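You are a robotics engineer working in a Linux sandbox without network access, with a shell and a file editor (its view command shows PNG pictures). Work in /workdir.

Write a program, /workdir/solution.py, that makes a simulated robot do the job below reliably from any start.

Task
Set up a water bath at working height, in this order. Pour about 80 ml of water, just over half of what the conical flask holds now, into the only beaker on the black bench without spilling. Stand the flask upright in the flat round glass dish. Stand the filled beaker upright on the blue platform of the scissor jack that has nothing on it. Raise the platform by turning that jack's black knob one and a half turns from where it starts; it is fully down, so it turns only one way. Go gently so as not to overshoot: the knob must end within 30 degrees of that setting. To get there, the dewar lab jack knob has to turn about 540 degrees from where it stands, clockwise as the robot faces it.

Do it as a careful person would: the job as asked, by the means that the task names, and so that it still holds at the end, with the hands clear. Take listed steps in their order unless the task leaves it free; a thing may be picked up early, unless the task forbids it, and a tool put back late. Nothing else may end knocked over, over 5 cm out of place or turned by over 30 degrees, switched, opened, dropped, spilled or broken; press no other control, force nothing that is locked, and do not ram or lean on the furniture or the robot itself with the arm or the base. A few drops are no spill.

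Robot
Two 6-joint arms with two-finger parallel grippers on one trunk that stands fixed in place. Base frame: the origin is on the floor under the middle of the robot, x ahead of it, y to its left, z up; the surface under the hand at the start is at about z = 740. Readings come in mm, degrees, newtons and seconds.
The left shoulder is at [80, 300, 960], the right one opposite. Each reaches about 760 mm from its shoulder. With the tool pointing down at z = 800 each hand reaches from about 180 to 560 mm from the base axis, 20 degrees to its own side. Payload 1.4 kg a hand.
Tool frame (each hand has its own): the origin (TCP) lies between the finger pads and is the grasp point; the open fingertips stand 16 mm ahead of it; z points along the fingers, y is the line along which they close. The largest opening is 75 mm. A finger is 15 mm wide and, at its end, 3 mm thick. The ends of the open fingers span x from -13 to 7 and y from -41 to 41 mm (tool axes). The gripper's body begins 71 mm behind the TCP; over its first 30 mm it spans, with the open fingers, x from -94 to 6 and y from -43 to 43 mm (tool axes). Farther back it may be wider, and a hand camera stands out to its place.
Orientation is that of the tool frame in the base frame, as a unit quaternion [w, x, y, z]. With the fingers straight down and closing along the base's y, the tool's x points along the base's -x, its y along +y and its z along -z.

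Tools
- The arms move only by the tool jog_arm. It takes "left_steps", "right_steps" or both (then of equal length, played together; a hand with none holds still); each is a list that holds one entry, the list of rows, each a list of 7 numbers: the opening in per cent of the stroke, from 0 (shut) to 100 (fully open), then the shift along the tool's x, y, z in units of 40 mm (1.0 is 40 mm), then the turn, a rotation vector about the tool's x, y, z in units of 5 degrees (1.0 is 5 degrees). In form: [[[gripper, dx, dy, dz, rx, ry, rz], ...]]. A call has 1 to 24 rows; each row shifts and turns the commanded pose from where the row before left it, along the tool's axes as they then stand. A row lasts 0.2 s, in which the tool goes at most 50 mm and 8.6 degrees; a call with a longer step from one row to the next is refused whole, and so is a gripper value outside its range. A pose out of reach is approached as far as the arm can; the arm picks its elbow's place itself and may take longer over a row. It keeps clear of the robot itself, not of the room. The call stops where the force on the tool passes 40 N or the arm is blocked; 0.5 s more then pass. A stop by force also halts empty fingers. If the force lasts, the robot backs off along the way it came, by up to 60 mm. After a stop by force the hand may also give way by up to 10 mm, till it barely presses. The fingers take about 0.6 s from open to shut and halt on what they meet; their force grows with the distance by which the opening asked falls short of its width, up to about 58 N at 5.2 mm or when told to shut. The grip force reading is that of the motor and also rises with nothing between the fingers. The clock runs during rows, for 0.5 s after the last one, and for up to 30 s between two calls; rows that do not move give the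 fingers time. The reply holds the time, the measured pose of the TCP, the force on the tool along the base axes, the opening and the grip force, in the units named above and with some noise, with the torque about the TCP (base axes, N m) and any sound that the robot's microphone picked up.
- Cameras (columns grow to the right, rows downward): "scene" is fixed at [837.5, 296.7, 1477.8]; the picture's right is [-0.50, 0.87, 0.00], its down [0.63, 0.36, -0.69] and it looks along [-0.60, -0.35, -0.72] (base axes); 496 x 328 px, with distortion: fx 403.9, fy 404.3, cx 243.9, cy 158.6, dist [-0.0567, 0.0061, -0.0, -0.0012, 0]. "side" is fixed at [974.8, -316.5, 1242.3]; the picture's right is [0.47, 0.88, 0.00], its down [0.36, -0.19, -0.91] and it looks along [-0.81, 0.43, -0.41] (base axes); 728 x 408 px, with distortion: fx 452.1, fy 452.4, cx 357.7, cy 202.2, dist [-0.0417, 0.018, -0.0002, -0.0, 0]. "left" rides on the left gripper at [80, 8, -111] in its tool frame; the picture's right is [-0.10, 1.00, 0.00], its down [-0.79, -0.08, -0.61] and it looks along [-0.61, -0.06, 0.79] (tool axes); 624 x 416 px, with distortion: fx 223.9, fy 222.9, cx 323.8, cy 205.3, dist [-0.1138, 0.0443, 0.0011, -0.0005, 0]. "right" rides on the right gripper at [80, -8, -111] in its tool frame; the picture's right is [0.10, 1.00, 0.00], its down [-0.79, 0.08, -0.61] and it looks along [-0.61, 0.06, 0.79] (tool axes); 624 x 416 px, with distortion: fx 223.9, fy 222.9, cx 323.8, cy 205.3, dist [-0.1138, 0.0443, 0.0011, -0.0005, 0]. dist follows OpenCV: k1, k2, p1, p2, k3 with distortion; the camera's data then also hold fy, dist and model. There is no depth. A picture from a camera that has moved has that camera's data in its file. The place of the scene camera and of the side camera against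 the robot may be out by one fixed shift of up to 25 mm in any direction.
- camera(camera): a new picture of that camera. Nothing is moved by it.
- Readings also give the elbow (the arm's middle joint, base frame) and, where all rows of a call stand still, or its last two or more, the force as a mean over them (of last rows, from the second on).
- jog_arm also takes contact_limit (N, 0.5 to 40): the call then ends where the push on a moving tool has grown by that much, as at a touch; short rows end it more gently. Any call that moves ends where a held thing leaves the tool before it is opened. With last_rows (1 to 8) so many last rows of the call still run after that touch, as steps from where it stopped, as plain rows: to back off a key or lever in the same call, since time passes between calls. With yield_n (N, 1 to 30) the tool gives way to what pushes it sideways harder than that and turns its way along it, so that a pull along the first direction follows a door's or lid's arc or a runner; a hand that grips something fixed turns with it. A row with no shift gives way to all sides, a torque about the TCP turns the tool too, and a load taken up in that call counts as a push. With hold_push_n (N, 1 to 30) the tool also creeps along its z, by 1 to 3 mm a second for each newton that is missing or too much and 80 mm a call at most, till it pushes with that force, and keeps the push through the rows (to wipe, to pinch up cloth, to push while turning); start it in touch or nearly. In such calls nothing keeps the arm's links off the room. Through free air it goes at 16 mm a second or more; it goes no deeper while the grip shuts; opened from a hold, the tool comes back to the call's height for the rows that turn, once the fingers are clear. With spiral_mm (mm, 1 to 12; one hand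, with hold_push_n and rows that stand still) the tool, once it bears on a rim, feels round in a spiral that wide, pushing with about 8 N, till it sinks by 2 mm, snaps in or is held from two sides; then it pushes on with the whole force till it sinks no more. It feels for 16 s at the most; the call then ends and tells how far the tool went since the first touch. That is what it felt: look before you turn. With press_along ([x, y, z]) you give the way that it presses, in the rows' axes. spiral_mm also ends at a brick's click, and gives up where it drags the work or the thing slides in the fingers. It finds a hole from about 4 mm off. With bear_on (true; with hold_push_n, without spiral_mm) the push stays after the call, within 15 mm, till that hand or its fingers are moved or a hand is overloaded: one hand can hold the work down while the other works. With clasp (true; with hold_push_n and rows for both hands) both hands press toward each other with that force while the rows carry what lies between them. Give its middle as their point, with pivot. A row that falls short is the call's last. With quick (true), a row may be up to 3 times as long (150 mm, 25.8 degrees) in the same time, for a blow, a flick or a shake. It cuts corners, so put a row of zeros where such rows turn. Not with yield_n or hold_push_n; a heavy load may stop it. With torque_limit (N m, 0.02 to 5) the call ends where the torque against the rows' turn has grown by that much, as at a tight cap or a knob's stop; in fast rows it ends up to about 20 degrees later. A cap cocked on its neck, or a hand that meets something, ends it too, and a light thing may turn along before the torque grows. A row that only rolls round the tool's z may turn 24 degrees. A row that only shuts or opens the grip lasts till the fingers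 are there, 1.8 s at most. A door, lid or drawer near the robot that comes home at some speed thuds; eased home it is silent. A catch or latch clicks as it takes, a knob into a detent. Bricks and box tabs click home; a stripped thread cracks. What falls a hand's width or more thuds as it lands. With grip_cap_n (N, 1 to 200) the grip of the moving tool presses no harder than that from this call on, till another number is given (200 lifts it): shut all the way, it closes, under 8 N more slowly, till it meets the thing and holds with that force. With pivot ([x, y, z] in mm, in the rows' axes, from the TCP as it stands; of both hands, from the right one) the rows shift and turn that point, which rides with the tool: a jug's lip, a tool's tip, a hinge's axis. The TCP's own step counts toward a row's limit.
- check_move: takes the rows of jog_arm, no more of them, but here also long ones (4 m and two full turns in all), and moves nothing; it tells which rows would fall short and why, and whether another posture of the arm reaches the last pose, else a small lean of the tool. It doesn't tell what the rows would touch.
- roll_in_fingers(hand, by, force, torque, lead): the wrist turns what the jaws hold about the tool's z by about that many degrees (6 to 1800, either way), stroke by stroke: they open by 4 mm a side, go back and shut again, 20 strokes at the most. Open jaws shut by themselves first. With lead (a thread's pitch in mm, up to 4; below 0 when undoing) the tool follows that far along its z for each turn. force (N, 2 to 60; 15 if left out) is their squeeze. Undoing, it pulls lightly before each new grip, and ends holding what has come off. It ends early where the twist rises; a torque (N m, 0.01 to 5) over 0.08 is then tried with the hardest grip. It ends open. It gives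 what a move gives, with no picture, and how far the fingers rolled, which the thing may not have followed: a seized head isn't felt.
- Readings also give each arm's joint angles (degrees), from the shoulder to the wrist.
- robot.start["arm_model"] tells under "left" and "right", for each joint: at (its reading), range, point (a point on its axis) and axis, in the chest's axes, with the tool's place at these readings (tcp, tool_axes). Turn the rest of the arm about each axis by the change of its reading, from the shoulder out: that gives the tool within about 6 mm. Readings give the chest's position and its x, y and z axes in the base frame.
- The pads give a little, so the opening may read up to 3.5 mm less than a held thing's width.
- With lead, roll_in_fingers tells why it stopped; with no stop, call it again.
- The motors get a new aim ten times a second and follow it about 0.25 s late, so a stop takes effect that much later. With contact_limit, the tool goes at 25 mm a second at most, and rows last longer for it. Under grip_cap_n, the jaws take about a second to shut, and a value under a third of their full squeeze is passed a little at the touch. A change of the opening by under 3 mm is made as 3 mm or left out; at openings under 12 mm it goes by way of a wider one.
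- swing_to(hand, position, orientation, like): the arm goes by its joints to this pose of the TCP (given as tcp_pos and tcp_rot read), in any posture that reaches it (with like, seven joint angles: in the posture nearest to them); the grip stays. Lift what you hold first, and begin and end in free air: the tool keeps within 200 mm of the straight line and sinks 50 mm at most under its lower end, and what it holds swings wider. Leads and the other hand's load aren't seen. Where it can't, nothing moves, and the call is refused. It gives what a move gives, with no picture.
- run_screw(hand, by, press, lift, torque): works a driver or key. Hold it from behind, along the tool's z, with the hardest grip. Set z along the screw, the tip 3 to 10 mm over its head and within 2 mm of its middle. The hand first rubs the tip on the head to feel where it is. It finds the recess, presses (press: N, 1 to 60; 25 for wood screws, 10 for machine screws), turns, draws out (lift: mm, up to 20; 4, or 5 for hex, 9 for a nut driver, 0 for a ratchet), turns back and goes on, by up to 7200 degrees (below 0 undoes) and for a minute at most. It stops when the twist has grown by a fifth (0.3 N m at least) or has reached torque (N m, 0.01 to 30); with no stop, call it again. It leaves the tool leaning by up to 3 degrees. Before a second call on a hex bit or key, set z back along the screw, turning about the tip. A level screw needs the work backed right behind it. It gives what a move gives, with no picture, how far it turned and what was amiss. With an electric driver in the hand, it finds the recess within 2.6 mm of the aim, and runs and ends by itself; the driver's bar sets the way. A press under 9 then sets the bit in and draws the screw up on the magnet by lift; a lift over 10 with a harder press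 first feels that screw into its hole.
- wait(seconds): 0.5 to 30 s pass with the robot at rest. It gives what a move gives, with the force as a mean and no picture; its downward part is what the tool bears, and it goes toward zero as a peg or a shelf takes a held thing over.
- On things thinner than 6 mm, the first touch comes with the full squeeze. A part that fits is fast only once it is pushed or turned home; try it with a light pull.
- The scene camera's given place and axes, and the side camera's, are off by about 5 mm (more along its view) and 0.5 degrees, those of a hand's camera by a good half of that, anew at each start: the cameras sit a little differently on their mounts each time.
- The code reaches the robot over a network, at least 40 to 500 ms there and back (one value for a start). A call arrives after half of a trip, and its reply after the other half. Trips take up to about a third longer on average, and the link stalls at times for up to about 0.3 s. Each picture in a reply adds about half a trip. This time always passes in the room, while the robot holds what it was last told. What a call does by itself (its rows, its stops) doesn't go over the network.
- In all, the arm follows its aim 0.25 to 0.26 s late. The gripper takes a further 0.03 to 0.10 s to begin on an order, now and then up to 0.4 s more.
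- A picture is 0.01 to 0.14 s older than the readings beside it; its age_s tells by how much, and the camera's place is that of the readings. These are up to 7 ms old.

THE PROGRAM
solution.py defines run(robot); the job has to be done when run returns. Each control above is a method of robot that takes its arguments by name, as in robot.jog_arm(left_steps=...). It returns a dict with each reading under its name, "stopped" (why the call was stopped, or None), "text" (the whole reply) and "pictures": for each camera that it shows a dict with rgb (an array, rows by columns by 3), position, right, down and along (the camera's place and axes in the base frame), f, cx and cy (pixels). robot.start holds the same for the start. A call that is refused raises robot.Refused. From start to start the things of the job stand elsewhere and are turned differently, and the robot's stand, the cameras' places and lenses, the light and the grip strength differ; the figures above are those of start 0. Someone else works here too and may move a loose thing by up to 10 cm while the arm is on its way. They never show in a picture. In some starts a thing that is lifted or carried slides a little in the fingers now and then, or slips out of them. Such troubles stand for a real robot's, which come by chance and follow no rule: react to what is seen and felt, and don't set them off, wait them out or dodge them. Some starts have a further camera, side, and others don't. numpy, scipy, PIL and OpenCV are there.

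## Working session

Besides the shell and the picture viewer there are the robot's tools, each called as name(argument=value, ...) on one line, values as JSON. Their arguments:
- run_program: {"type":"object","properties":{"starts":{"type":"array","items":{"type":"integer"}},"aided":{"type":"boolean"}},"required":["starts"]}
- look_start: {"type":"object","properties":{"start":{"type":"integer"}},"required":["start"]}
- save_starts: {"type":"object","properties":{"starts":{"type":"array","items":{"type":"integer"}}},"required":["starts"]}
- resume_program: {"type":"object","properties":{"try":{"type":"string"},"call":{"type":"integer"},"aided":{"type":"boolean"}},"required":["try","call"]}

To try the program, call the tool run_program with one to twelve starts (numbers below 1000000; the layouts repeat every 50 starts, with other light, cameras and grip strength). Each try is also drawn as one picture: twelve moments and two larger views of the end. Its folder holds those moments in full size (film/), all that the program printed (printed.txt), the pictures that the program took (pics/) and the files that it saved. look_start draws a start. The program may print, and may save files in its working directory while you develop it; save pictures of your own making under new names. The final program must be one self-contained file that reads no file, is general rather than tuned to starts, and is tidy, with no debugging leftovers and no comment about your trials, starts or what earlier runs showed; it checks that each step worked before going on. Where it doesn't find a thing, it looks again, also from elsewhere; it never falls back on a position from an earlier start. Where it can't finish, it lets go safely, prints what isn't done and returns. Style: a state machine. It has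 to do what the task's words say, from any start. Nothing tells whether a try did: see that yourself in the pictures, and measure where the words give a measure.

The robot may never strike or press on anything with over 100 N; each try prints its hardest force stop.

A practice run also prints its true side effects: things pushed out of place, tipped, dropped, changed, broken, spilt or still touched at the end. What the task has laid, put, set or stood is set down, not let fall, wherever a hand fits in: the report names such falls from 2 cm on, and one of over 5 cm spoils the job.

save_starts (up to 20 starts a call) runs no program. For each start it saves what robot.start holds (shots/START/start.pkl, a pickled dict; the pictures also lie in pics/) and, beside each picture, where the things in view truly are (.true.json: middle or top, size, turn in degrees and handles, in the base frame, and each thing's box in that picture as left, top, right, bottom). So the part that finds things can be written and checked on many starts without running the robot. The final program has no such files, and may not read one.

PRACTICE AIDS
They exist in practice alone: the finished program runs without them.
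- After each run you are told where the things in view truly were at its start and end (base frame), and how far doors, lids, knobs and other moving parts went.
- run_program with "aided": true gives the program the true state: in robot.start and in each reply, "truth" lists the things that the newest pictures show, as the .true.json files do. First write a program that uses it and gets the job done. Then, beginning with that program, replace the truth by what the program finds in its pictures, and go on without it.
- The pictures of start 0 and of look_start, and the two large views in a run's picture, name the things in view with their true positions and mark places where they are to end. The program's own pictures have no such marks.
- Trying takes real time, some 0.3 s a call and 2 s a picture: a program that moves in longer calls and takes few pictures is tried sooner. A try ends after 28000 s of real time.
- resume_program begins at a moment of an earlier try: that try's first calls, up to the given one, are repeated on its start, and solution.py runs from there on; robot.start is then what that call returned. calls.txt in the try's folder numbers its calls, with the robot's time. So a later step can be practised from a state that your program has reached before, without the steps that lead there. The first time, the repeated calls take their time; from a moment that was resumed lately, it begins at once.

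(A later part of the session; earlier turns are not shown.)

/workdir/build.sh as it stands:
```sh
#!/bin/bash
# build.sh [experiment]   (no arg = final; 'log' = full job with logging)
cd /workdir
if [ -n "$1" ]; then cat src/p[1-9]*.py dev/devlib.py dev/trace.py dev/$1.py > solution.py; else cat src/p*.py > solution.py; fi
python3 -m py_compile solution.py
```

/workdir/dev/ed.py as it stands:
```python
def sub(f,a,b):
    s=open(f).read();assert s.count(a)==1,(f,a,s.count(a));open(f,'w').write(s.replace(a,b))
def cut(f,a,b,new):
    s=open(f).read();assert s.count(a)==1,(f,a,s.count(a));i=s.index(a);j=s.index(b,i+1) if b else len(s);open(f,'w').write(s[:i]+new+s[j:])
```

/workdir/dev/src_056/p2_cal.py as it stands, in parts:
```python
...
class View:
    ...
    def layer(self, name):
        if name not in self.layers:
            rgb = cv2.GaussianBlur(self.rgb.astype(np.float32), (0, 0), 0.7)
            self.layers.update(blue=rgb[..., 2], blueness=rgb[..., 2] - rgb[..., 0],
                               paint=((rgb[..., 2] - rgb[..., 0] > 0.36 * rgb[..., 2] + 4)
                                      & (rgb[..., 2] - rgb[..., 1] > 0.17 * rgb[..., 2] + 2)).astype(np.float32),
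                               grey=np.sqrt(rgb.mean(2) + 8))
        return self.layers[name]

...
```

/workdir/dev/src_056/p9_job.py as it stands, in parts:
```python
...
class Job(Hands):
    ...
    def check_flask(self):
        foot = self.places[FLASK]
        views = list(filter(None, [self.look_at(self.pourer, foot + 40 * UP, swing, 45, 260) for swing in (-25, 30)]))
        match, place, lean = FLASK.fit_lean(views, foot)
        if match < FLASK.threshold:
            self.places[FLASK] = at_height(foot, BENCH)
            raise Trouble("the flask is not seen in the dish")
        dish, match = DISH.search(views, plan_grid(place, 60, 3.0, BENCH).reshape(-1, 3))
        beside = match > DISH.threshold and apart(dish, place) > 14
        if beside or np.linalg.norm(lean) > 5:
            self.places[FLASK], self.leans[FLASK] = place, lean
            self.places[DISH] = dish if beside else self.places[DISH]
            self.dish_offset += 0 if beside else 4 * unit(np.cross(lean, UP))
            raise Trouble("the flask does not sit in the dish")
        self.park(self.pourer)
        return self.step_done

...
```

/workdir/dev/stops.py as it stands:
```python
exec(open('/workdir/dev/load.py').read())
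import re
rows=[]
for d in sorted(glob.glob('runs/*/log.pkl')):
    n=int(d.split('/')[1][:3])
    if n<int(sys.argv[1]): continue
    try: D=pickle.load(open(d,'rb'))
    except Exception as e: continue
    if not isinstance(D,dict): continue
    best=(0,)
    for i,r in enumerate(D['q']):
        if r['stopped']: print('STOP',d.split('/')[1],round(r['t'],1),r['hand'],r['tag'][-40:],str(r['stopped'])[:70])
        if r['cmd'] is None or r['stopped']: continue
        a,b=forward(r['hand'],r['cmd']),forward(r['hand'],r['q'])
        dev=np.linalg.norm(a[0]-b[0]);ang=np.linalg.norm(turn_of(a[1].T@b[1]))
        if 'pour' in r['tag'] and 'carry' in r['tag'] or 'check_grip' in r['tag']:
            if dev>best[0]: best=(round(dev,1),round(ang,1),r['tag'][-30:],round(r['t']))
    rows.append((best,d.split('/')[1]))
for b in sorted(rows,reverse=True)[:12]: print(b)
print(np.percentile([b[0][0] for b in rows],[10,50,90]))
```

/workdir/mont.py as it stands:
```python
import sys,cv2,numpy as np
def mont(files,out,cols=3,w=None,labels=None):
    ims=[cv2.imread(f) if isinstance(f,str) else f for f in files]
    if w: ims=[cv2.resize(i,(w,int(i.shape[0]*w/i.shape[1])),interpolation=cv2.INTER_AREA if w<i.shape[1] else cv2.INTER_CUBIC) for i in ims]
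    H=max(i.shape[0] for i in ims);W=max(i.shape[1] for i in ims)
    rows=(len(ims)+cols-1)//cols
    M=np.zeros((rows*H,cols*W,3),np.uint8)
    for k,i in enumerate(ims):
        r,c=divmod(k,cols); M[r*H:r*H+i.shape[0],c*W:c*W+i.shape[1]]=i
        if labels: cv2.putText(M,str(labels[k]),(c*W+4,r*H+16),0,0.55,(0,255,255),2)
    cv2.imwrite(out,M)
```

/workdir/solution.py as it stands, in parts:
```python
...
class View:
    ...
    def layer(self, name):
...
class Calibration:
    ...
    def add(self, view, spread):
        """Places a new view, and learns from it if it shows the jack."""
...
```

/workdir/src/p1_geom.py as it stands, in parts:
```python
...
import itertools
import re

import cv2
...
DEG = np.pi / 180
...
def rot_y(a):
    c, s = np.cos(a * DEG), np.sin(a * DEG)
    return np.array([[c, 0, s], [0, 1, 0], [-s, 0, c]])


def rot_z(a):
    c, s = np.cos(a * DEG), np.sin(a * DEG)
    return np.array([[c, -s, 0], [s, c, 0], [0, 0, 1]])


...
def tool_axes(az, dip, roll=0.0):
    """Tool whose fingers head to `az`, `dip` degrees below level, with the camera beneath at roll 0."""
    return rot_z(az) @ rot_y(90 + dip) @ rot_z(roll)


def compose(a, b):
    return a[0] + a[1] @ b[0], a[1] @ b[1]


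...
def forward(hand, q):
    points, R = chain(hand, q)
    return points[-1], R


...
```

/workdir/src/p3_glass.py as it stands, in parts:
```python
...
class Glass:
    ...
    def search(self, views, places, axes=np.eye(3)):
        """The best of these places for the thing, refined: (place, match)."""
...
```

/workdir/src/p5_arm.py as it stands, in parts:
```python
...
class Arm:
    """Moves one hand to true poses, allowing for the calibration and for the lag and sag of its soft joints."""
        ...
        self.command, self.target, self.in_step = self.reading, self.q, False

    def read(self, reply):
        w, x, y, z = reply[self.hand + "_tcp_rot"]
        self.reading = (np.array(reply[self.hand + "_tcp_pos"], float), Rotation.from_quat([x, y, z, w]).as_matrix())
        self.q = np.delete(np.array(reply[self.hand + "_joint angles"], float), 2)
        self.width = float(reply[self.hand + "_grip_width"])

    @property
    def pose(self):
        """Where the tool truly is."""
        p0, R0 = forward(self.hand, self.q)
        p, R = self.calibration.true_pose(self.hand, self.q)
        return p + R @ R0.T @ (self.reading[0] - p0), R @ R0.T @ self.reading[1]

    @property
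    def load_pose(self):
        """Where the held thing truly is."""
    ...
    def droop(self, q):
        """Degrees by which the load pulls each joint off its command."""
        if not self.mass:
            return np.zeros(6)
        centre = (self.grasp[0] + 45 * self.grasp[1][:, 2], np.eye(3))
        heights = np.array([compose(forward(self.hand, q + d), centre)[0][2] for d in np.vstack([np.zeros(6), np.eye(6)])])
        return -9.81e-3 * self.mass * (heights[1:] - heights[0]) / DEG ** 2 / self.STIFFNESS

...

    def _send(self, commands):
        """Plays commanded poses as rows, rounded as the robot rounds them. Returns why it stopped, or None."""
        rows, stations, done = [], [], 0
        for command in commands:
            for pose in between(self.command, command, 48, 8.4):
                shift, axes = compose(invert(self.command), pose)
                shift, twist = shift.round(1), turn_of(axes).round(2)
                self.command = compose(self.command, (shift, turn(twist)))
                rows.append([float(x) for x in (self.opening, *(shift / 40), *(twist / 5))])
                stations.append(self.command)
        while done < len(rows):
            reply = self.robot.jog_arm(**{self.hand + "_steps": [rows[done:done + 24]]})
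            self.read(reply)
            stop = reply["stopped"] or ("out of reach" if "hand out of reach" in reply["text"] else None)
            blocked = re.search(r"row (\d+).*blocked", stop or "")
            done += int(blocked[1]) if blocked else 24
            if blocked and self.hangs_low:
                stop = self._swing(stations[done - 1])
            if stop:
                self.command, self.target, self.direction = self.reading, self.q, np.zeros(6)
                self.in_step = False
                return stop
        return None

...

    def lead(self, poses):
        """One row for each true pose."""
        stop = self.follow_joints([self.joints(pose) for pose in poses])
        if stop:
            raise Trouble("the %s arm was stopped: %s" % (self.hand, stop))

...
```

```bash
cd /workdir && grep -n "QLOG.append" dev/devlib.py | cut -c150-500; cat > /tmp/a.py <<'EOF'
exec(open('/workdir/dev/load.py').read())
for d in sorted(glob.glob('runs/*/log.pkl')):
    n=int(d.split('/')[1][:3])
    if n<54: continue
    try: D=pickle.load(open(d,'rb'))
    except Exception: continue
    if not isinstance(D,dict) or not D['q']: continue
    best=[]
    for r in D['q']:
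        if r['grasp'] is None or r['width']>55 or not r['tag'].startswith('pour'): continue
        a=Arm.__new__(Arm);a.hand=r['hand'];a.grasp=r['grasp'];a.mass=r.get('mass',.26)
        e=D['errors'][r['hand']][:6]+a.droop(r['q'])
        best.append((round(float(abs(e).max()),2),round(float(np.linalg.norm(e[3:])),2),int(r['t']),r['tag'][5:],bool(r['stopped']),r['q'].round(0).tolist()))
    if not best: continue
    m=max(best);print(d[5:17],m[:4],[b for b in best if b[4]])
    if d[5:17]=='064_start239':
        for b in best:
            if b[2]<125 or 205<b[2]<262: print('    ',b)
EOF
python3 /tmp/a.py | cut -c1-200
```

```text
en(commands),force=self.force,t=self.reply['time_s'],width=self.width,truth=self.reply.get('truth'),pose=self.pose,stopped=r,grasp=self.grasp if self.thing else None,mass=self.mass,aim=self.aim,gf=self.reply.get(self.hand+'_gripper_force')));return r
054_start164 (3.77, 4.63, 93, 'take') []
054_start165 (3.11, 3.57, 171, 'take') []
054_start168 (3.8, 4.16, 387, 'fill/tip_to') [(1.93, 2.16, 121, 'take', True, [6.0, 39.0, 107.0, -44.0, 92.0, 1.0]), (1.94, 2.2, 219, 'carry', True, [6.0, 35.0, 106.0, -41.0, 92.0, 1.0])]
054_start169 (2.32, 2.91, 258, 'fill/tip_to') []
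054_start170 (5.02, 5.02, 134, 'take') []
054_start171 (3.35, 3.91, 158, 'fill/tip_to') []
054_start172 (4.48, 5.08, 99, 'take') []
054_start173 (3.13, 4.53, 334, 'fill/tip_to') []
055_start174 (2.42, 2.59, 104, 'check_grip') []
055_start177 (1.97, 2.42, 178, 'fill/tip_to') []
056_start174 (2.31, 2.96, 148, 'fill/tip_to') []
056_start177 (2.52, 3.23, 189, 'fill/tip_to') []
057_start175 (2.88, 3.36, 170, 'fill/tip_to') []
057_start176 (2.73, 3.16, 137, 'take') []
057_start178 (3.49, 3.74, 209, 'fill/tip_to') []
057_start179 (1.92, 2.63, 169, 'take') [(1.87, 1.92, 99, 'carry', True, [24.0, 13.0, 122.0, -23.0, 105.0, -5.0])]
057_start180 (5.55, 6.2, 163, 'fill') []
057_start181 (2.52, 3.0, 152, 'carry') []
057_start182 (4.47, 5.16, 147, 'carry') []
057_start183 (3.67, 4.67, 220, 'fill/tip_to') []
057_start184 (2.67, 3.25, 146, 'fill/tip_to') []
057_start185 (5.5, 6.44, 149, 'carry') [(5.5, 6.44, 149, 'carry', True, [13.0, 25.0, 125.0, -52.0, 90.0, -2.0])]
059_start239 (8.94, 9.88, 122, 'fill/tip_to') [(8.54, 9.4, 116, 'check_grip', True, [64.0, 6.0, 122.0, -0.0, 110.0, 74.0])]
064_start139 (8.87, 9.95, 119, 'fill/tip_to') []
064_start176 (2.81, 3.19, 132, 'take') []
064_start180 (5.51, 6.14, 164, 'fill') []
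064_start186 (6.02, 6.53, 96, 'carry') []
064_start187 (2.63, 2.72, 90, 'take/check_grip') []
064_start188 (2.65, 2.99, 232, 'fill/tip_to') []
064_start189 (8.64, 9.32, 126, 'carry') []
064_start239 (8.58, 9.5, 248, 'fill/tip_to') [(8.33, 9.17, 115, 'carry', True, [64.0, 7.0, 122.0, -1.0, 109.0, 74.0])]
     (8.19, 8.71, 88, 'take', False, [18.0, 27.0, 139.0, -62.0, 132.0, 17.0])
     (8.23, 8.74, 91, 'take', False, [17.0, 21.0, 139.0, -56.0, 132.0, 18.0])
     (8.23, 8.74, 92, 'take/check_grip', False, [17.0, 21.0, 139.0, -56.0, 132.0, 18.0])
     (8.23, 8.74, 97, 'carry', False, [17.0, 16.0, 138.0, -50.0, 132.0, 18.0])
     (8.23, 8.74, 98, 'carry', False, [17.0, 8.0, 135.0, -39.0, 131.0, 18.0])
     (8.23, 8.75, 99, 'carry', False, [18.0, 2.0, 132.0, -30.0, 132.0, 19.0])
     (8.23, 8.8, 100, 'carry', False, [23.0, -3.0, 135.0, -25.0, 132.0, 25.0])
     (8.25, 8.85, 102, 'carry', False, [28.0, -9.0, 138.0, -19.0, 131.0, 31.0])
     (8.27, 8.91, 103, 'carry', False, [34.0, -14.0, 140.0, -13.0, 131.0, 38.0])
     (8.32, 9.01, 104, 'carry', False, [39.0, -18.0, 141.0, -7.0, 129.0, 45.0])
     (8.37, 9.1, 105, 'carry', False, [44.0, -20.0, 141.0, -3.0, 126.0, 52.0])
     (8.42, 9.19, 107, 'carry', False, [49.0, -19.0, 139.0, -0.0, 122.0, 58.0])
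     (8.46, 9.25, 108, 'carry', False, [52.0, -15.0, 135.0, 0.0, 119.0, 62.0])
     (8.5, 9.31, 109, 'carry', False, [56.0, -10.0, 130.0, 1.0, 115.0, 67.0])
     (8.51, 9.34, 110, 'carry', False, [59.0, -4.0, 125.0, 1.0, 112.0, 70.0])
     (8.53, 9.38, 112, 'carry', False, [62.0, 1.0, 120.0, 2.0, 110.0, 74.0])
     (8.53, 9.39, 113, 'carry', False, [63.0, 5.0, 120.0, -2.0, 109.0, 75.0])
     (8.33, 9.17, 115, 'carry', True, [64.0, 7.0, 122.0, -1.0, 109.0, 74.0])
     (8.24, 8.75, 216, 'take', False, [16.0, 28.0, 137.0, -62.0, 132.0, 17.0])
     (8.22, 8.73, 218, 'take', False, [16.0, 22.0, 137.0, -55.0, 132.0, 17.0])
     (8.22, 8.73, 219, 'take/check_grip', False, [16.0, 22.0, 137.0, -55.0, 132.0, 17.0])
     (8.24, 8.75, 224, 'carry', False, [16.0, 18.0, 136.0, -50.0, 132.0, 17.0])
     (8.26, 8.77, 225, 'carry', False, [16.0, 11.0, 133.0, -40.0, 132.0, 17.0])
     (8.26, 8.79, 227, 'carry', False, [17.0, 4.0, 130.0, -31.0, 131.0, 18.0])
     (8.26, 8.82, 228, 'carry', False, [22.0, -1.0, 134.0, -26.0, 132.0, 24.0])
     (8.28, 8.88, 229, 'carry', False, [26.0, -6.0, 136.0, -21.0, 131.0, 30.0])
     (8.3, 8.94, 230, 'carry', False, [32.0, -12.0, 139.0, -15.0, 130.0, 36.0])
     (8.33, 9.01, 232, 'carry', False, [37.0, -17.0, 140.0, -9.0, 129.0, 43.0])
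     (8.38, 9.1, 233, 'carry', False, [43.0, -19.0, 140.0, -4.0, 127.0, 50.0])
     (8.44, 9.2, 234, 'carry', False, [48.0, -19.0, 139.0, -1.0, 124.0, 56.0])
     (8.49, 9.28, 235, 'carry', False, [51.0, -16.0, 136.0, 0.0, 120.0, 61.0])
     (8.5, 9.32, 237, 'carry', False, [55.0, -11.0, 132.0, 1.0, 116.0, 66.0])
     (8.53, 9.36, 238, 'carry', False, [58.0, -6.0, 127.0, 1.0, 114.0, 69.0])
     (8.56, 9.41, 239, 'carry', False, [61.0, -1.0, 122.0, 1.0, 111.0, 73.0])
     (8.55, 9.42, 240, 'carry', False, [64.0, 4.0, 119.0, 0.0, 109.0, 76.0])
     (8.55, 9.41, 242, 'carry', False, [64.0, 6.0, 122.0, -4.0, 109.0, 76.0])
     (8.55, 9.42, 243, 'check_grip', False, [64.0, 5.0, 122.0, -4.0, 109.0, 76.0])
     (8.58, 9.5, 248, 'fill/tip_to', False, [58.0, 15.0, 133.0, -27.0, 96.0, 84.0])
     (8.56, 9.49, 251, 'fill/tip_to', False, [58.0, 16.0, 133.0, -27.0, 94.0, 85.0])
     (8.56, 9.5, 255, 'fill/tip_to', False, [57.0, 16.0, 134.0, -29.0, 93.0, 86.0])
     (8.56, 9.5, 259, 'fill/tip_to', False, [56.0, 16.0, 134.0, -30.0, 91.0, 87.0])
```

```bash
cd /workdir && grep -v "ML \|lobes\|read_knob\|FIT " runs/064_start188/trace.txt | awk '$1>230 && $1<430' | cut -c1-200 | head -50; cat > /tmp/b.py <<'EOF'
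import glob,re,numpy as np
R=[]
for f in sorted(glob.glob('/workdir/runs/*/trace.txt')):
    for l in open(f):
        m=re.search(r'LEAN m (\S+) \[.*?\] \[\s*(\S+)\s+(\S+)\s+\S+\s*\] true (\d+)',l)
        if m: R.append((int(m[4]),round(float(np.hypot(float(m[2]),float(m[3]))),1),f.split('/')[3]))
print(len(R))
for t in sorted({r[0] for r in R}): print(t,sorted(r[1] for r in R if r[0]==t)[-8:],sum(r[0]==t for r in R))
EOF
python3 /tmp/b.py
```

```text
  238 fill [] -> True 
246 pour [] -> put_flask_back 
      274 touch_down ['right', 14] -> 743.6954500521255 
    274 lower ['right'] -> True 
    281 let_go ['right'] -> None [('conical', [634.0, -216.0, 813.0], 0), ('lab bea', [421.0, 254.0, 787.0], 0), ('petri d', [315.0, -207.0, 747.0], 0)]
  281 stand ['right'] -> None 
281 put_flask_back [] -> next_step 
    289 spot ['dish'] -> [ 322.89 -203.85  740.  ] 
  289 locate ['dish', 'right'] -> [ 322.89 -203.85  740.  ] 
      295 spot ['flask'] -> [ 639.89 -208.97  740.  ] 
    295 close_in !! Trouble('the flask cannot be gripped where it stands')
  295 take !! Trouble('the flask cannot be gripped where it stands')
295 stand_flask !! Trouble('the flask cannot be gripped where it stands')
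  296 free_hand ['left'] -> None 
  298 free_hand ['right'] -> None 
  331 survey [] -> None {'dish': [323.1, -204.8, 740.0], 'beaker': [422.8, 260.5, 740.0], 'flask': [638.3, -209.0, 740.0]}
331 recover [] -> next_step 
    339 spot ['dish'] -> [ 322.56 -203.26  740.  ] 
  339 locate ['dish', 'right'] -> [ 322.56 -203.26  740.  ] 
      345 spot ['flask'] -> [ 640.31 -208.26  740.  ] 
    361 check_grip ['right'] ->  [(34.9, np.float64(39.9))]
  361 take ['right', 'flask', 40] -> None [(34.9, np.float64(39.9))]
    376 check_grip ['right'] ->  [(34.9, np.float64(39.9))]
    376 spot ['dish'] -> [ 321.06 -202.51  740.  ] 
  376 aim_at_dish ['right'] -> [ 321.06 -202.51  740.  ] 
    384 check_grip ['right'] ->  [(34.9, np.float64(39.9))]
    384 spot ['dish'] -> None 
    393 touch_down ['right'] -> 753.0249134058809 
    420 let_go ['right'] -> None [('conical', [315.0, -201.0, 824.0], 2), ('lab bea', [421.0, 254.0, 787.0], 0), ('petri d', [315.0, -201.0, 747.0], 0)]
  420 seat_flask ['right'] -> None 
420 stand_flask [] -> check_flask 
428 LEAN m 1.11 [ 325.16 -197.28  751.5 ] [1. 1. 0.] true 2
189
0 [2.0, 2.0, 2.0, 2.2, 2.2, 2.2, 2.2, 3.0] 30
1 [3.2, 3.2, 3.2, 3.2, 3.6, 4.0, 4.0, 4.1] 70
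2 [3.0, 3.2, 3.2, 4.1, 4.5, 5.0, 5.4, 5.4] 35
3 [2.0, 2.2, 2.2, 3.2, 3.2, 3.2, 4.0, 4.2] 13
4 [2.2, 2.2, 4.2, 4.5, 5.1, 8.2] 6
5 [5.0, 5.0, 5.1, 7.8] 4
6 [4.5, 6.0] 2
7 [6.4, 9.1, 9.2] 3
8 [6.0, 6.3, 8.1, 8.1, 11.4] 5
9 [7.6, 8.2, 9.9, 11.4] 4
11 [9.2, 10.0, 12.0] 3
12 [13.0, 16.3] 2
13 [11.2, 11.4, 15.1] 3
14 [13.0, 16.5, 19.1] 3
15 [13.6] 1
16 [17.0] 1
17 [15.0] 1
18 [12.8, 13.2] 2
20 [21.4] 1
```

```bash
cd /workdir && grep -v "lobes\|read_knob" runs/064_start188/trace.txt | awk '$1>150 && $1<283' | cut -c1-200 | head -60; cat > /tmp/a.py <<'EOF'
exec(open('/workdir/dev/load.py').read())
D=pickle.load(open('runs/064_start188/log.pkl','rb'))
for r in D['q']:
    if r['hand']=='right' and 160<r['t']<285 and r['grasp'] is not None:
        T=[t for t in r['truth'] or [] if t['name']=='conical flask'];p,R=compose(r['pose'],r['grasp'])
        print(int(r['t']),r['tag'][-22:],r['width'],(p+72.4*R[:,2]).round(0),'%.0f'%(np.arccos(R[2,2])/DEG),T and (T[0]['centre'],T[0]['tilt']))
EOF
python3 /tmp/a.py | awk 'NR%3==0' | cut -c1-150
```

```text
  162 FIT flask foot shift [-0.   0.  -4.5] ddip 0.0 m 0.61 true tilt 56
  162 FIT flask foot shift [ -7.1  -1.  -20.8] ddip -3.0 m 0.01 true tilt 56
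  162 check_grip ['right'] ->  [(35.6, np.float64(15.0))]
162 FIT flask foot shift [-6.1 -1.  -1.8] ddip -3.0 m 0.67 true tilt 56
162 FIT flask foot shift [-0.  0. -5.] ddip 0.0 m 0.49 true tilt 56
162 FIT flask foot shift [56.4 -1.  16.9] ddip 30.0 m 0.46 true tilt 56
  163 spot ['beaker'] -> [420.23 262.65 740.  ] 
  173 ML 0.0 floor 3.00 tilt 71.9 true 71
  177 ML 0.0 floor 3.00 tilt 73.3 true 72
  181 ML 0.0 floor 3.00 tilt 75.4 true 74
  185 ML 0.0 floor 3.00 tilt 77.3 true 76
  190 ML 0.0 floor 3.00 tilt 78.9 true 78
  194 ML 0.0 floor 3.00 tilt 80.7 true 79
  198 ML 0.0 floor 3.00 tilt 82.5 true 81
  202 ML 20.0 floor 3.00 tilt 84.3 true 83
  206 ML 32.2 floor 3.00 tilt 85.9 true 84
  210 ML 34.0 floor 3.00 tilt 87.0 true 85
  213 ML 53.1 floor 3.00 tilt 88.2 true 87
  219 ML 60.1 floor 3.00 tilt 89.7 true 88
  219 ML 65.3 floor 3.00 tilt 89.7 true 88
  224 ML 67.1 floor 3.00 tilt 90.2 true 89
  224 ML 67.9 floor 3.00 tilt 90.2 true 89
  230 ML 82.7 floor 3.00 tilt 90.7 true 89
  230 ML 83.6 floor 3.00 tilt 90.7 true 89
  238 ML 78.4 floor 3.00 tilt 84.0 true 83
  238 ML 77.5 floor 3.00 tilt 84.0 true 83
  238 ML 77.5 floor 3.00 tilt 84.0 true 83
  238 fill [] -> True 
246 FIT flask foot shift [12.3 -1.  -2.4] ddip 6.0 m 0.88 true tilt 53
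246 FIT flask foot shift [18.6  0.  -2.6] ddip 9.0 m 0.53 true tilt 53
246 FIT flask foot shift [62.6 -1.  18.3] ddip 33.0 m 0.58 true tilt 53
246 pour [] -> put_flask_back 
    267 FIT flask foot shift [ 6.1  1.  -1.4] ddip 3.0 m 0.46 true tilt 8
    267 FIT flask foot shift [ -6.9  -1.  -17.8] ddip -3.0 m 0.14 true tilt 8
      274 touch_down ['right', 14] -> 743.6954500521255 
    274 lower ['right'] -> True 
    281 let_go ['right'] -> None [('conical', [634.0, -216.0, 813.0], 0), ('lab bea', [421.0, 254.0, 787.0], 0), ('petri d', [315.0, -207.0, 747.0], 0)]
  281 stand ['right'] -> None 
281 put_flask_back [] -> next_step 
167 pour/fill/tip_to 35.5 [471. 212. 858.] 70 ([470.0, 210.0, 852.0], 69)
175 pour/fill/tip_to 35.5 [475. 215. 868.] 73 ([474.0, 213.0, 861.0], 72)
187 pour/fill/tip_to 35.5 [474. 214. 870.] 79 ([474.0, 211.0, 864.0], 78)
200 pour/fill/tip_to 35.5 [474. 215. 875.] 84 ([475.0, 213.0, 869.0], 83)
211 pour/fill/tip_to 35.5 [473. 215. 878.] 88 ([474.0, 212.0, 871.0], 87)
226 pour/fill/tip_to 35.5 [473. 217. 880.] 91 ([475.0, 214.0, 874.0], 89)
245 pour 34.9 [471. 217. 929.] 55 ([468.0, 220.0, 922.0], 53)
249 back/stand/lower/carry 34.7 [505. 169. 926.] 49 ([502.0, 174.0, 919.0], 45)
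253 back/stand/lower/carry 34.7 [564.  66. 918.] 36 ([563.0, 69.0, 914.0], 33)
257 back/stand/lower/carry 34.7 [598. -41. 914.] 22 ([598.0, -41.0, 911.0], 20)
261 back/stand/lower/carry 34.7 [ 615. -156.  910.] 8 ([615.0, -159.0, 909.0], 9)
264 back/stand/lower/carry 34.7 [ 613. -213.  848.] 1 ([613.0, -218.0, 848.0], 8)
269 flask_back/stand/lower 34.7 [ 614. -214.  828.] 1 ([613.0, -219.0, 829.0], 9)
273 stand/lower/touch_down 34.7 [ 614. -211.  816.] 0 ([614.0, -216.0, 817.0], 9)
```

```bash
cd /workdir && cat > /tmp/fix2.py <<'EOF'
exec(open('/workdir/dev/ed.py').read())
sub('src/p1_geom.py','import re\n','')
f='src/p5_arm.py'
old=open('dev/src_056/p5_arm.py').read()
blk=old[old.index('    def _send(self, commands):'):old.index('    def lead(self, poses):')]
cut(f,'    def _send(self, commands):','    def lead(self, poses):',blk)
cut(f,'    @property\n    def hangs_low','    @property\n    def aim','')
sub(f,'''                self.command, self.target, self.direction = self.reading, self.q, np.zeros(6)
                self.in_step = False
''','''                self.command = forward(self.hand, self.q - self.droop(self.q))
                self.target, self.direction, self.in_step = self.q, np.zeros(6), False
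''')
sub('src/p9_job.py','np.linalg.norm(lean) > 5:','np.linalg.norm(lean) > 5.5:')
EOF
python3 /tmp/fix2.py && diff -r dev/src_056 src | grep -v "^Only" | cut -c1-170; cat > /tmp/a.py <<'EOF'
exec(open('/workdir/dev/load.py').read())
D=pickle.load(open('runs/064_start188/log.pkl','rb'))
for r in D['q']:
    if r['stopped']: print(r['t'],r['stopped'])
EOF
grep -c "" runs/064_start239/calls.txt; python3 dev/stops.py 064 | cut -c1-200 | head -20
```

```text
diff -r dev/src_056/p3_glass.py src/p3_glass.py
96a97
> FLASK_LIP = Glass("flask", None, ((17.3, 144.5), (17.3, 146)), (), FLASK.posts, 0.18)
diff -r dev/src_056/p5_arm.py src/p5_arm.py
49a50,53
>     def holds_by_lip(self):
>         return invert(self.grasp)[0][2] > self.thing.height - 10
> 
>     @property
95,96c99,100
<                 self.command, self.target, self.direction = self.reading, self.q, np.zeros(6)
<                 self.in_step = False
---
>                 self.command = forward(self.hand, self.q - self.droop(self.q))
>                 self.target, self.direction, self.in_step = self.q, np.zeros(6), False
151c155
<         slid, self.held_width = self.width > self.held_width + 1.2, self.width
---
>         slid, self.held_width = self.width > self.held_width + 0.45 and not self.holds_by_lip, self.width
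153c157
<             to_lip = self.thing.height - 3 - invert(self.grasp)[0][2]
---
>             to_lip = self.thing.height - 1 - invert(self.grasp)[0][2]
diff -r dev/src_056/p6_plan.py src/p6_plan.py
6c6
< BENCH_EDGE = -238.0
---
> BENCH_EDGE, PAPERS = -238.0, 117.0  # along the jack's x; the bench is bare between them
diff -r dev/src_056/p8_hands.py src/p8_hands.py
70c70,71
<         spots = spots[(gaps > 30) & (self.jack.to_own(spots)[:, 0] > BENCH_EDGE + 50)]
---
>         depth = self.jack.to_own(spots)[:, 0]
>         spots = spots[(gaps > 30) & (depth > BENCH_EDGE + 50) & (depth < PAPERS - thing.radius)]
129c130,131
<         shape, pivots = HELD_FLASK if arm.thing is FLASK else arm.thing, range(-12, 13, 2) if whole else (-3, 0, 3)
---
>         shape = BEAKER if arm.thing is BEAKER else HELD_FLASK if whole else FLASK_LIP
>         pivots = range(-12, 13, 2) if whole else (-3, 0, 3)
132c134
<         slid = lower[0] > max(kept[0] + 0.07, 0.65 * shape.threshold)
---
>         slid = lower[0] > max(kept[0] + 0.07, 0.65 * shape.threshold) and not arm.holds_by_lip
169c171
<     def touch_down(self, hand, place, az):
---
>     def touch_down(self, hand, place, az, steps=8):
173c175
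<         for _ in range(8):
---
>         for _ in range(steps):
191,192c193,194
<         self.touch_down(hand, place, az)
<         return arm.load_pose[0][2] < place[2] + 11
---
>         self.touch_down(hand, place, az, 14)
>         return arm.load_pose[0][2] < place[2] + (20 if arm.holds_by_lip else 11)
diff -r dev/src_056/p9_job.py src/p9_job.py
175c175
<         if beside or np.linalg.norm(lean) > 5:
---
>         if beside or np.linalg.norm(lean) > 5.5:
556
STOP 064_start239 115.0 right pour/carry it found no way there; nothing moved
((np.float64(40.5), np.float64(5.9), 'pour/take/check_grip', 138), '064_start188')
((np.float64(35.8), np.float64(5.8), 'pour/take/check_grip', 136), '064_start176')
((np.float64(33.8), np.float64(6.0), 'pour/carry', 145), '064_start180')
((np.float64(32.9), np.float64(5.5), 'pour/carry', 98), '064_start186')
((np.float64(32.0), np.float64(6.1), 'pour/carry', 123), '064_start189')
((np.float64(30.7), np.float64(4.9), 'pour/carry', 226), '064_start239')
((np.float64(29.1), np.float64(5.4), 'pour/carry', 97), '064_start187')
((np.float64(28.6), np.float64(5.0), 'pour/carry', 96), '064_start139')
[28.95 32.45 37.21]
```

```bash
cd /workdir && grep -h "touch_down" runs/0[4-6]*/trace.txt | wc -l; grep "touch_down.*None" runs/0[4-6]*/trace.txt | cut -c1-120; grep -h "touch_down" runs/05[4-9]*/trace.txt runs/064*/trace.txt | awk '{print $NF}' | grep -v None | python3 -c "
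import sys,numpy as np
z=np.array([float(x) for x in sys.stdin]);print(np.sort(z[z<748]).round(0)[[0,1,2,3,-1]],np.sort(z[z>780]).round(0)[[0,1,2,-3,-2,-1]])"
```

```text
304
[737. 738. 738. 738. 747.] [793. 793. 793. 798. 799. 799.]
```

```bash
cd /workdir && cat src/p1_geom.py && sed -n 80,300p src/p2_cal.py && cat src/p4_knob.py
```

```text
"""Sets up a water bath: pours 80 ml into the beaker, stands the flask in the dish and the beaker on the jack,
and raises the jack by one and a half turns of its knob.

Both arms are first calibrated against the edges of the jack's platform, and all else is found with the hand cameras.
Lengths are in mm and angles in degrees; a pose is a pair of a position and a matrix of axes, in the base frame.
"""

import copy
import itertools

import cv2
import numpy as np
from scipy import ndimage
from scipy.optimize import least_squares
from scipy.spatial.transform import Rotation

DEG = np.pi / 180
UP = np.array([0.0, 0.0, 1.0])
BENCH = 740.0


# ---------------------------------------------------------------- geometry

def unit(v):
    v = np.asarray(v, float)
    return v / np.linalg.norm(v, axis=-1, keepdims=True)


def turn(vector):
    """Rotation matrix of a rotation vector in degrees."""
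    return cv2.Rodrigues(np.asarray(vector, float) * DEG)[0]


def turn_of(matrix):
    """Rotation vector, in degrees, of a rotation matrix."""
    return Rotation.from_matrix(matrix).as_rotvec() / DEG


def rot_x(a):
    c, s = np.cos(a * DEG), np.sin(a * DEG)
    return np.array([[1, 0, 0], [0, c, -s], [0, s, c]])


def rot_y(a):
    c, s = np.cos(a * DEG), np.sin(a * DEG)
    return np.array([[c, 0, s], [0, 1, 0], [-s, 0, c]])


def rot_z(a):
    c, s = np.cos(a * DEG), np.sin(a * DEG)
    return np.array([[c, -s, 0], [s, c, 0], [0, 0, 1]])


def heading(a):
    return np.array([np.cos(a * DEG), np.sin(a * DEG), 0.0])


def azimuth(v):
    return np.arctan2(v[1], v[0]) / DEG


def wrap(a, period=360.0):
    return (a + period / 2) % period - period / 2


def at_height(p, z):
    return np.array([p[0], p[1], z], float)


def apart(a, b):
    return np.linalg.norm((a - b)[:2])


def tool_axes(az, dip, roll=0.0):
    """Tool whose fingers head to `az`, `dip` degrees below level, with the camera beneath at roll 0."""
    return rot_z(az) @ rot_y(90 + dip) @ rot_z(roll)


def compose(a, b):
    return a[0] + a[1] @ b[0], a[1] @ b[1]


def invert(a):
    return -a[1].T @ a[0], a[1].T


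def moved(pose, shift):
    return pose[0] + shift, pose[1]


def balls_at(balls, pose):
    return np.c_[balls[:, :3] @ pose[1].T + pose[0], balls[:, 3]]


def between(a, b, step, angle):
    """Poses from a (left out) to b on a straight line, at most `step` mm and `angle` degrees apart."""
    w = turn_of(a[1].T @ b[1])
    n = int(max(1, np.ceil(np.linalg.norm(b[0] - a[0]) / step), np.ceil(np.linalg.norm(w) / angle)))
    return [(a[0] + (b[0] - a[0]) * k / n, a[1] @ turn(w * k / n)) for k in range(1, n + 1)]


def smooth(stations, step, angle):
    """Poses along a chain of straight lines, evenly paced but easing in and out."""
    lengths = [max(np.linalg.norm(b[0] - a[0]) / step, np.linalg.norm(turn_of(a[1].T @ b[1])) / angle, 1e-6)
               for a, b in zip(stations, stations[1:])]
    gone = np.r_[0, np.cumsum(lengths)]
    n = int(np.ceil(gone[-1])) + 3
    pace = np.cumsum(np.minimum(np.minimum(np.arange(1, n + 1), np.arange(n, 0, -1)), 4))
    poses = []
    for t in np.interp(pace / pace[-1] * gone[-1], gone, np.arange(len(gone))):
        i = min(int(t), len(lengths) - 1)
        (p, R), (p1, R1) = stations[i:i + 2]
        poses.append((p + (p1 - p) * (t - i), R @ turn(turn_of(R.T @ R1) * (t - i))))
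    return poses


# ---------------------------------------------------------------- the arms' kinematics

SIDE = {"left": 1, "right": -1}
JOINT_LOW = np.array([-148.0, -88, 2, -88, 2, -118])
JOINT_HIGH = np.array([173.0, 118, 175, 88, 178, 118])
UPPER_ARM, FOREARM, WRIST_LINK = 264.0, np.array([-60.0, 0, 245]), 74.0
STRETCHED_ELBOW = np.arctan2(-FOREARM[0], FOREARM[2]) / DEG
WRIST_TO_TCP = np.array([44.0, 0, 166.3])
CAMERA_PLACE = {h: np.array([80.0, 8 * s, -111]) for h, s in SIDE.items()}
CAMERA_AXES = {h: unit([[-0.098 * s, 0.995, 0], [-0.787, -0.077 * s, -0.612], [-0.609, -0.06 * s, 0.791]]).T
               for h, s in SIDE.items()}


def arm_root(hand):
    return np.array([60.0, 300 * SIDE[hand], 960])


def chain(hand, q):
    """Shoulder, elbow, the two wrist points and the TCP, and the tool's axes."""
    m = -SIDE[hand]
    R = rot_z(m * q[0])
    points = [arm_root(hand) + 20 * R[:, 0]]
    for angle, link in zip(q[1:4], (UPPER_ARM * UP, FOREARM, WRIST_LINK * UP)):
        R = R @ rot_y(angle)
        points.append(points[-1] + R @ link)
    R = R @ rot_x(m * (q[4] - 90)) @ rot_z(m * q[5])
    return np.array(points + [points[-1] + R @ WRIST_TO_TCP]), R


def forward(hand, q):
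    points, R = chain(hand, q)
    return points[-1], R


def inverse(hand, pose):
    """Joint angles (elbow up) for a pose, whatever their limits; the stretched arm just beyond its reach, then None."""
    p, R = pose
    m = -SIDE[hand]
    w = p - R @ WRIST_TO_TCP - arm_root(hand)
    base = azimuth(w)
    M = rot_z(-base) @ R
    yaw, pitch = -np.arcsin(np.clip(M[1, 2], -1, 1)), np.arctan2(M[0, 2], M[2, 2])
    roll = azimuth(((rot_y(pitch / DEG) @ rot_x(yaw / DEG)).T @ M)[:, 0])
    r = np.hypot(w[0], w[1]) - 20 - WRIST_LINK * np.sin(pitch)
    z = w[2] - WRIST_LINK * np.cos(pitch)
    fore = np.linalg.norm(FOREARM)
    cosine = (r * r + z * z - UPPER_ARM ** 2 - fore ** 2) / (2 * UPPER_ARM * fore)
    if not -1 < cosine < 1.12:
        return None
    bend = np.arccos(min(cosine, 0.99))
    shoulder = np.arctan2(r, z) - np.arctan2(fore * np.sin(bend), UPPER_ARM + fore * cosine)
    elbow = bend + STRETCHED_ELBOW * DEG
    return np.array([m * base, shoulder / DEG, elbow / DEG, wrap((pitch - shoulder - elbow) / DEG),
                     90 + m * yaw / DEG, m * roll])


def joint_margin(q):
    """Degrees left to the nearest joint limit, or mm to the end of the arm's reach."""
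    if q is None:
        return -90.0
    return min((q - JOINT_LOW).min(), (JOINT_HIGH - q).min(), ((q[2] - STRETCHED_ELBOW) / 7.1) ** 2 - 1.3)
        return self.layers[name]

    def grain(self, blur):
        """Per pixel, as complex numbers of size 1 where distinct: the lines' doubled direction, and the way to the light."""
        if blur not in self.layers:
            grey = self.layer("grey")
            slope = cv2.Scharr(grey, -1, 1, 0) + 1j * cv2.Scharr(grey, -1, 0, 1)
            energy = ndimage.gaussian_filter(abs(slope) ** 2, blur)
            energy += 4 * np.percentile(energy[self.free], 25) + 1e-3
            self.layers[blur] = (ndimage.gaussian_filter(-slope ** 2, blur) / energy,
                                 ndimage.gaussian_filter(slope, blur) / np.sqrt(energy))
        return self.layers[blur]


def sample(image, uv):
    return ndimage.map_coordinates(image, [uv[..., 1], uv[..., 0]], order=1, mode="nearest")


def plan_grid(centre, half, cell, z):
    """Points of a level square at height z; rows run along x and columns along y."""
    s = np.arange(-half, half + cell / 2, cell)
    x, y = np.meshgrid(centre[0] + s, centre[1] + s, indexing="ij")
    return np.stack([x, y, np.full_like(x, z)], -1)


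# ---------------------------------------------------------------- the jack, and the arms' calibration against it

PLATE_HALF = np.array([91.5, 98.4])
PLATE_TOP, FOOT_TOP = BENCH + 56, BENCH + 3.5


class Jack:
    """The jack's place. Its own x points from the knob into the jack, its y to the left, and z is the base's."""

    def __init__(self, x, y, yaw):
        self.origin, self.yaw, self.R = np.array([x, y, 0.0]), yaw, rot_z(yaw)

    def to_base(self, points):
        return np.asarray(points, float) @ self.R.T + self.origin

    def to_own(self, points):
        return (np.asarray(points, float) - self.origin) @ self.R

    def edges(self, eye):
        """Ends of the four edges of the platform and the four of the foot, as their outline is seen from `eye`."""
        corners = np.array([[-1, -1], [1, -1], [1, 1], [-1, 1]]) * PLATE_HALF
        outward = np.array([[0, -1], [1, 0], [0, 1], [-1, 0]])
        near = ((self.to_own(eye)[:2] - corners) * outward).sum(1) > 0
        z = np.r_[PLATE_TOP - 1.0 * near, np.where(near, BENCH, FOOT_TOP)]
        ends = [self.to_base(np.c_[np.tile(c, (2, 1)), z]) for c in (corners, np.roll(corners, -1, 0))]
        return ends[0], ends[1], np.c_[np.tile(outward, (2, 1)), np.zeros(8)] @ self.R.T

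    def covers(self, eye, points, z, margin):
        """Whether the sight lines to these points cross the plate at height z."""
        hit = eye + (points - eye) * ((z - eye[2]) / (points[:, 2] - eye[2]))[:, None]
        return (abs(self.to_own(hit)[:, :2]) < PLATE_HALF + margin).all(1)

    def marks(self, view, reach, count=32):
        """Finds the plates' edges within `reach` pixels of where they are expected: (edge numbers, rays)."""
        a, b, outward = self.edges(view.p)
        edge = np.repeat(np.arange(8), count)
        points = a[edge] + (b - a)[edge] * np.tile(np.linspace(0.04, 0.96, count), 8)[:, None]
        margin = 3 + reach
        backed = (edge < 4) & self.covers(view.p, points, FOOT_TOP, margin)
        good = ~((edge >= 4) & self.covers(view.p, points, PLATE_TOP, margin)) & ~(backed & (reach > 4))
        uv = view.project(points)
        along = view.project(points + unit(b - a)[edge]) - uv
        normal = unit(np.c_[-along[:, 1], along[:, 0]] + 1e-9)
        normal *= -np.sign(((view.project(points + outward[edge]) - uv) * normal).sum(1))[:, None]
        steps = np.arange(-reach, reach + 0.01, 0.25)
        line = uv[:, None] + normal[:, None] * steps[:, None]
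        rise = sample(view.layer("blueness"), line + normal[:, None]) - sample(view.layer("blueness"), line - normal[:, None])
        best = rise.argmax(1)
        found = line[np.arange(len(edge)), best]
        good &= (rise.max(1) > 7) & (best > 0) & (best < len(steps) - 1) & view.shows(found)
        good &= sample(view.layer("paint"), found + 3 * normal) > 0.5
        return edge[good], view.local_rays(found[good])

    def misfit(self, view, marks):
        """Distances in pixels between found marks and the edges."""
        a, b, _ = self.edges(view.p)
        return (marks[1] @ view.R.T * unit(np.cross(a - view.p, b - view.p))[marks[0]]).sum(1) * view.f[0]


def find_platform(views, centre, half):
    """Best match of the platform's rectangle to the blue paint in these views: (Jack, share that is blue)."""
    cell = 4.0
    grid = plan_grid(centre, half, cell, PLATE_TOP)
    blue, seen = np.zeros(grid.shape[:2], np.float32), np.zeros(grid.shape[:2], np.float32)
    for view in views:
        uv = view.project(grid)
        shown, paint = view.shows(uv), sample(view.layer("paint"), uv)
        weight = shown * (1.0 if view.name in SIDE else 0.2 + 0.5 * paint)
        blue += weight * paint
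        seen += weight
    vote = ((2 * blue - seen) / (seen + 0.3)).astype(np.float32)
    offsets = plan_grid((0, 0), 160, cell, 0)
    best = (-np.inf,)
    for yaw in np.arange(-88.0, 90, 2):
        beyond = (abs(offsets @ rot_z(yaw))[..., :2] - PLATE_HALF).max(-1)
        inside = (beyond < 0).astype(np.float32)
        score = cv2.filter2D(vote, -1, inside - ((beyond >= 0) & (beyond < 16)), borderType=cv2.BORDER_CONSTANT)
        i = np.unravel_index(score.argmax(), score.shape)
        if score[i] > best[0]:
            best = (score[i], i, yaw, inside)
    _, i, yaw, inside = best
    share = cv2.filter2D((vote > 0).astype(np.float32), -1, inside / inside.sum(), borderType=cv2.BORDER_CONSTANT)[i]
    return Jack(grid[i][0], grid[i][1], yaw), float(share)


class Calibration:
    """Where the hands and their cameras truly are, fitted to the jack's edges in all pictures so far.

    Per arm: six joint offsets, a shift and turn of its root, and a shift and turn of the camera on its mount.
    Each picture has a little slack of its own on top of that.
    """

    SPREAD = np.r_[0.7, 0.7, 0.7, 2.2, 2.2, 2.2, 5, 3, 2, 0.3, 0.4, 0.3, 2, 2, 2, 0.3, 0.3, 0.3]
    SLACK = np.r_[0.7, 0.7, 0.7, 0.13, 0.13, 0.13]

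    def __init__(self, jack=None):
        self.errors = {hand: np.zeros(18) for hand in SIDE}
        self.jack, self.views = jack, []

    def merit(self):
        """How many marks in all its views the fit explains."""
        return sum((abs(self.jack.misfit(view, view.jack_marks)) < 1).sum() for view in self.views)

    def true_chain(self, hand, q, e=None):
        """The arm's points and the tool's axes at these joint readings, with its errors as fitted or as given."""
        e = self.errors[hand] if e is None else e
        (points, R), tilt = chain(hand, q + e[:6]), turn(e[9:12])
        return arm_root(hand) + e[6:9] + (points - arm_root(hand)) @ tilt.T, tilt @ R

    def true_pose(self, hand, q, e=None):
        points, R = self.true_chain(hand, q, e)
        return points[-1], R

    def joints_for(self, hand, pose):
        """The joint readings at which the tool truly has this pose, or None."""
        e = self.errors[hand]
        tilt = turn(e[9:12])
        q = inverse(hand, (arm_root(hand) + tilt.T @ (pose[0] - arm_root(hand) - e[6:9]), tilt.T @ pose[1]))
        return None if q is None else q - e[:6]

    def camera_pose(self, view, e):
        p0, R0 = forward(view.name, view.joints)
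        p, R = self.true_pose(view.name, view.joints, e)
        return p + R @ (R0.T @ (view.given[0] - p0) + e[12:15]), R @ turn(e[15:18]) @ R0.T @ view.given[1]

    def place(self, view):
        p, R = self.camera_pose(view, self.errors[view.name])
        view.p, view.R = p + view.slack[:3], turn(view.slack[3:]) @ R

    def lock_on(self, view, jack, spread):
        """Aligns one view by itself with the jack, from several first guesses; keeps the marks if they fit."""
        best = (0, None)
        guesses = [(0, 0, 0)] + ([] if spread < 1 else [(3, 0, 0), (-3, 0, 0), (0, 3, 0), (0, -3, 0)])
        prior = spread * np.r_[6, 6, 6, 3, 3, 3]
        for guess in guesses:
            x = np.r_[0, 0, 0, view.R @ np.array(guess, float)]
            for reach in (r for r in (24, 12, 6, 3, 2.5) if r <= 24 * spread):
                marks = jack.marks(view.shifted(x), reach)
                if len(marks[0]) < 20:
                    break
                x = least_squares(lambda y: np.r_[jack.misfit(view.shifted(y), marks), y / prior], x,
                                  loss="soft_l1" if reach > 20 else "cauchy", f_scale=reach / 5, max_nfev=12).x
            else:
                close = abs(jack.misfit(view.shifted(x), marks)) < 1.0
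                merit = close.sum() - 2 * np.sum((x / prior) ** 2)
                if merit > best[0] and (np.bincount(marks[0][close] % 4, minlength=4) >= 6).sum() >= 2:
                    best = (merit, (marks[0][close], marks[1][close]))
        view.jack_marks = best[1] if best[0] >= 25 else None
        return view.jack_marks is not None

    def add(self, view, spread):
        """Places a new view, and learns from it if it shows the jack."""
        self.place(view)
        if self.jack is not None and self.lock_on(view, self.jack, spread):
            kept = copy.copy(view)
            kept.rgb, kept.free, kept.layers = None, None, {}
            self.views.append(kept)
            self.solve()
            view.p, view.R, view.slack = kept.p, kept.R, kept.slack

    def solve(self, rounds=4):
        first = {"left": 3, "right": 21}
        for _ in range(rounds):
            n = 39 + 6 * len(self.views)
            weight = 1 / np.r_[1e3, 1e3, 1e3, self.SPREAD, self.SPREAD, np.tile(self.SLACK, len(self.views))] ** 2
            state = np.concatenate([np.zeros(3), self.errors["left"], self.errors["right"]] + [v.slack for v in self.views])
            for k, view in enumerate(self.views):
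                weight[39 + 6 * k:45 + 6 * k] /= 1 + np.sum((view.slack / self.SLACK) ** 2) / 15
            normal, pull = np.diag(weight), -weight * state
            for k, view in enumerate(self.views):
                e, jack = self.errors[view.name], self.jack
                r = jack.misfit(view, view.jack_marks)
                by_pose = np.array([jack.misfit(view.shifted(d), view.jack_marks) - r for d in np.eye(6) * 0.01]).T / 0.01
                by_jack = np.array([Jack(*(np.r_[jack.origin[:2], jack.yaw] + d)).misfit(view, view.jack_marks) - r
                                    for d in np.eye(3) * 0.01]).T / 0.01
                if "sensitivity" not in view.layers:
                    p0, R0 = self.camera_pose(view, e)
                    view.layers["sensitivity"] = np.array([np.r_[p - p0, turn_of(R @ R0.T)] for p, R in (
                        self.camera_pose(view, e + d) for d in np.eye(18) * 0.01)]).T / 0.01
                J = np.zeros((len(r), n))
                J[:, :3], J[:, 39 + 6 * k:45 + 6 * k] = by_jack, by_pose
                J[:, first[view.name]:first[view.name] + 18] = by_pose @ view.layers["sensitivity"]
                w = 1 / 0.6 ** 2 / (1 + (r / max(0.6, 1.5 * np.median(abs(r)))) ** 2)
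                normal += J.T @ (J * w[:, None])
                pull -= J.T @ (r * w)
            step = np.linalg.solve(normal, pull)
            self.jack = Jack(*(np.r_[self.jack.origin[:2], self.jack.yaw] + step[:3]))
            for hand, i in first.items():
                self.errors[hand] = self.errors[hand] + step[i:i + 18]
            for k, view in enumerate(self.views):
                view.slack = view.slack + step[39 + 6 * k:45 + 6 * k]
                self.place(view)


# ---------------------------------------------------------------- the knob

KNOB_X, KNOB_Z, KNOB_RISE = -125.5, BENCH + 28, 6.7 / 540
KNOB_FACE, LOBES = -133.0, 7


def lobe_phase(view, jack, height):
    """Fits the dark star of the knob's face: (a lobe's angle clockwise from straight up, match from 0 to 1)."""
    cell, half = 0.5, 36.0
    face = plan_grid((0, 0), half, cell, 0)
    right, up = face[..., 0], face[..., 1]
    grey = sample(view.layer("grey"), view.project(jack.to_base(np.stack([KNOB_FACE + 0 * up, -right, height + up], -1))))
    radius, angle = np.hypot(right, up), np.arctan2(right, up)
    dark = np.percentile(grey[radius < 20], 40)
    light = np.clip((grey - dark) / (0.25 * dark), 0, 1).astype(np.float32)
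    inner, best = slice(12, -12), (0.0, -1.0)
    for phase in np.arange(0, 360 / LOBES, 1.0):
        beyond = (radius - 22 - 2 * np.cos(LOBES * (angle - phase * DEG)))[inner, inner]
        edge = (beyond * np.exp(-(beyond / 3) ** 2)).astype(np.float32)
        edge = np.maximum(edge, 0) / edge[edge > 0].sum() - np.minimum(edge, 0) / edge[edge < 0].sum()
        match = float(cv2.matchTemplate(light, edge, cv2.TM_CCORR).max())
        if match > best[1]:
            best = (phase, match)
    return best
```

```bash
cd /workdir && ./build.sh && python3 - <<'EOF'
import ast,re,collections
s=open('solution.py').read();t=ast.parse(s)
names=set()
for n in ast.walk(t):
    if isinstance(n,(ast.FunctionDef,ast.ClassDef)): names.add(n.name)
    if isinstance(n,ast.Name) and isinstance(n.ctx,ast.Store) and n.id.isupper(): names.add(n.id)
    if isinstance(n,ast.Attribute) and isinstance(n.ctx,ast.Store): names.add(n.attr)
print('once:',[n for n in names if len(re.findall(r'\b'+n+r'\b',s))<2])
print('blue layer',s.count('layer("blue")'),'lines',s.count('\n'),'longest',max(map(len,s.split('\n'))))
# unused args
for f in ast.walk(t):
    if isinstance(f,ast.FunctionDef):
        used={n.id for n in ast.walk(f) if isinstance(n,ast.Name)}
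        u=[a.arg for a in f.args.args if a.arg not in used and a.arg!='self']
        if u: print(f.name,u)
print([l for l in s.split('\n') if 'print(' in l or 'open(' in l or 'truth' in l])
EOF
grep -n 'layer("blue' dev/*.py | wc -l; grep -n "tool_axes(" solution.py
```

```text
once: []
blue layer 0 lines 1948 longest 134
['                print("Trouble:", trouble)', '            print("Not done:", name)', '                print("Trouble:", trouble)']
1
74:def tool_axes(az, dip, roll=0.0):
1246:    return invert((GRIP_HEIGHT[thing] * UP, tool_axes(0, dip)))
```

```bash
cd /workdir && python3 - <<'EOF'
exec(open('/workdir/dev/ed.py').read())
sub('src/p2_cal.py','blue=rgb[..., 2], blueness','blueness')
sub('src/p1_geom.py','''def tool_axes(az, dip, roll=0.0):
    """Tool whose fingers head to `az`, `dip` degrees below level, with the camera beneath at roll 0."""
    return rot_z(az) @ rot_y(90 + dip) @ rot_z(roll)


''','')
sub('src/p8_hands.py','tool_axes(0, dip)','rot_y(90 + dip)')
EOF
./build.sh && cp solution.py dev/final_b.py && cp -r src dev/src_065 && python3 dev/dry.py '[0,1,39]' | tail -1 | cut -c1-80; md5sum solution.py
```

```text
ok 3 of 3 moved ['0'] knob views [27, 27, 27] cpu max 9 t max 944
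62006d6a0c6818ad0c52e7b58816dc82  solution.py
```

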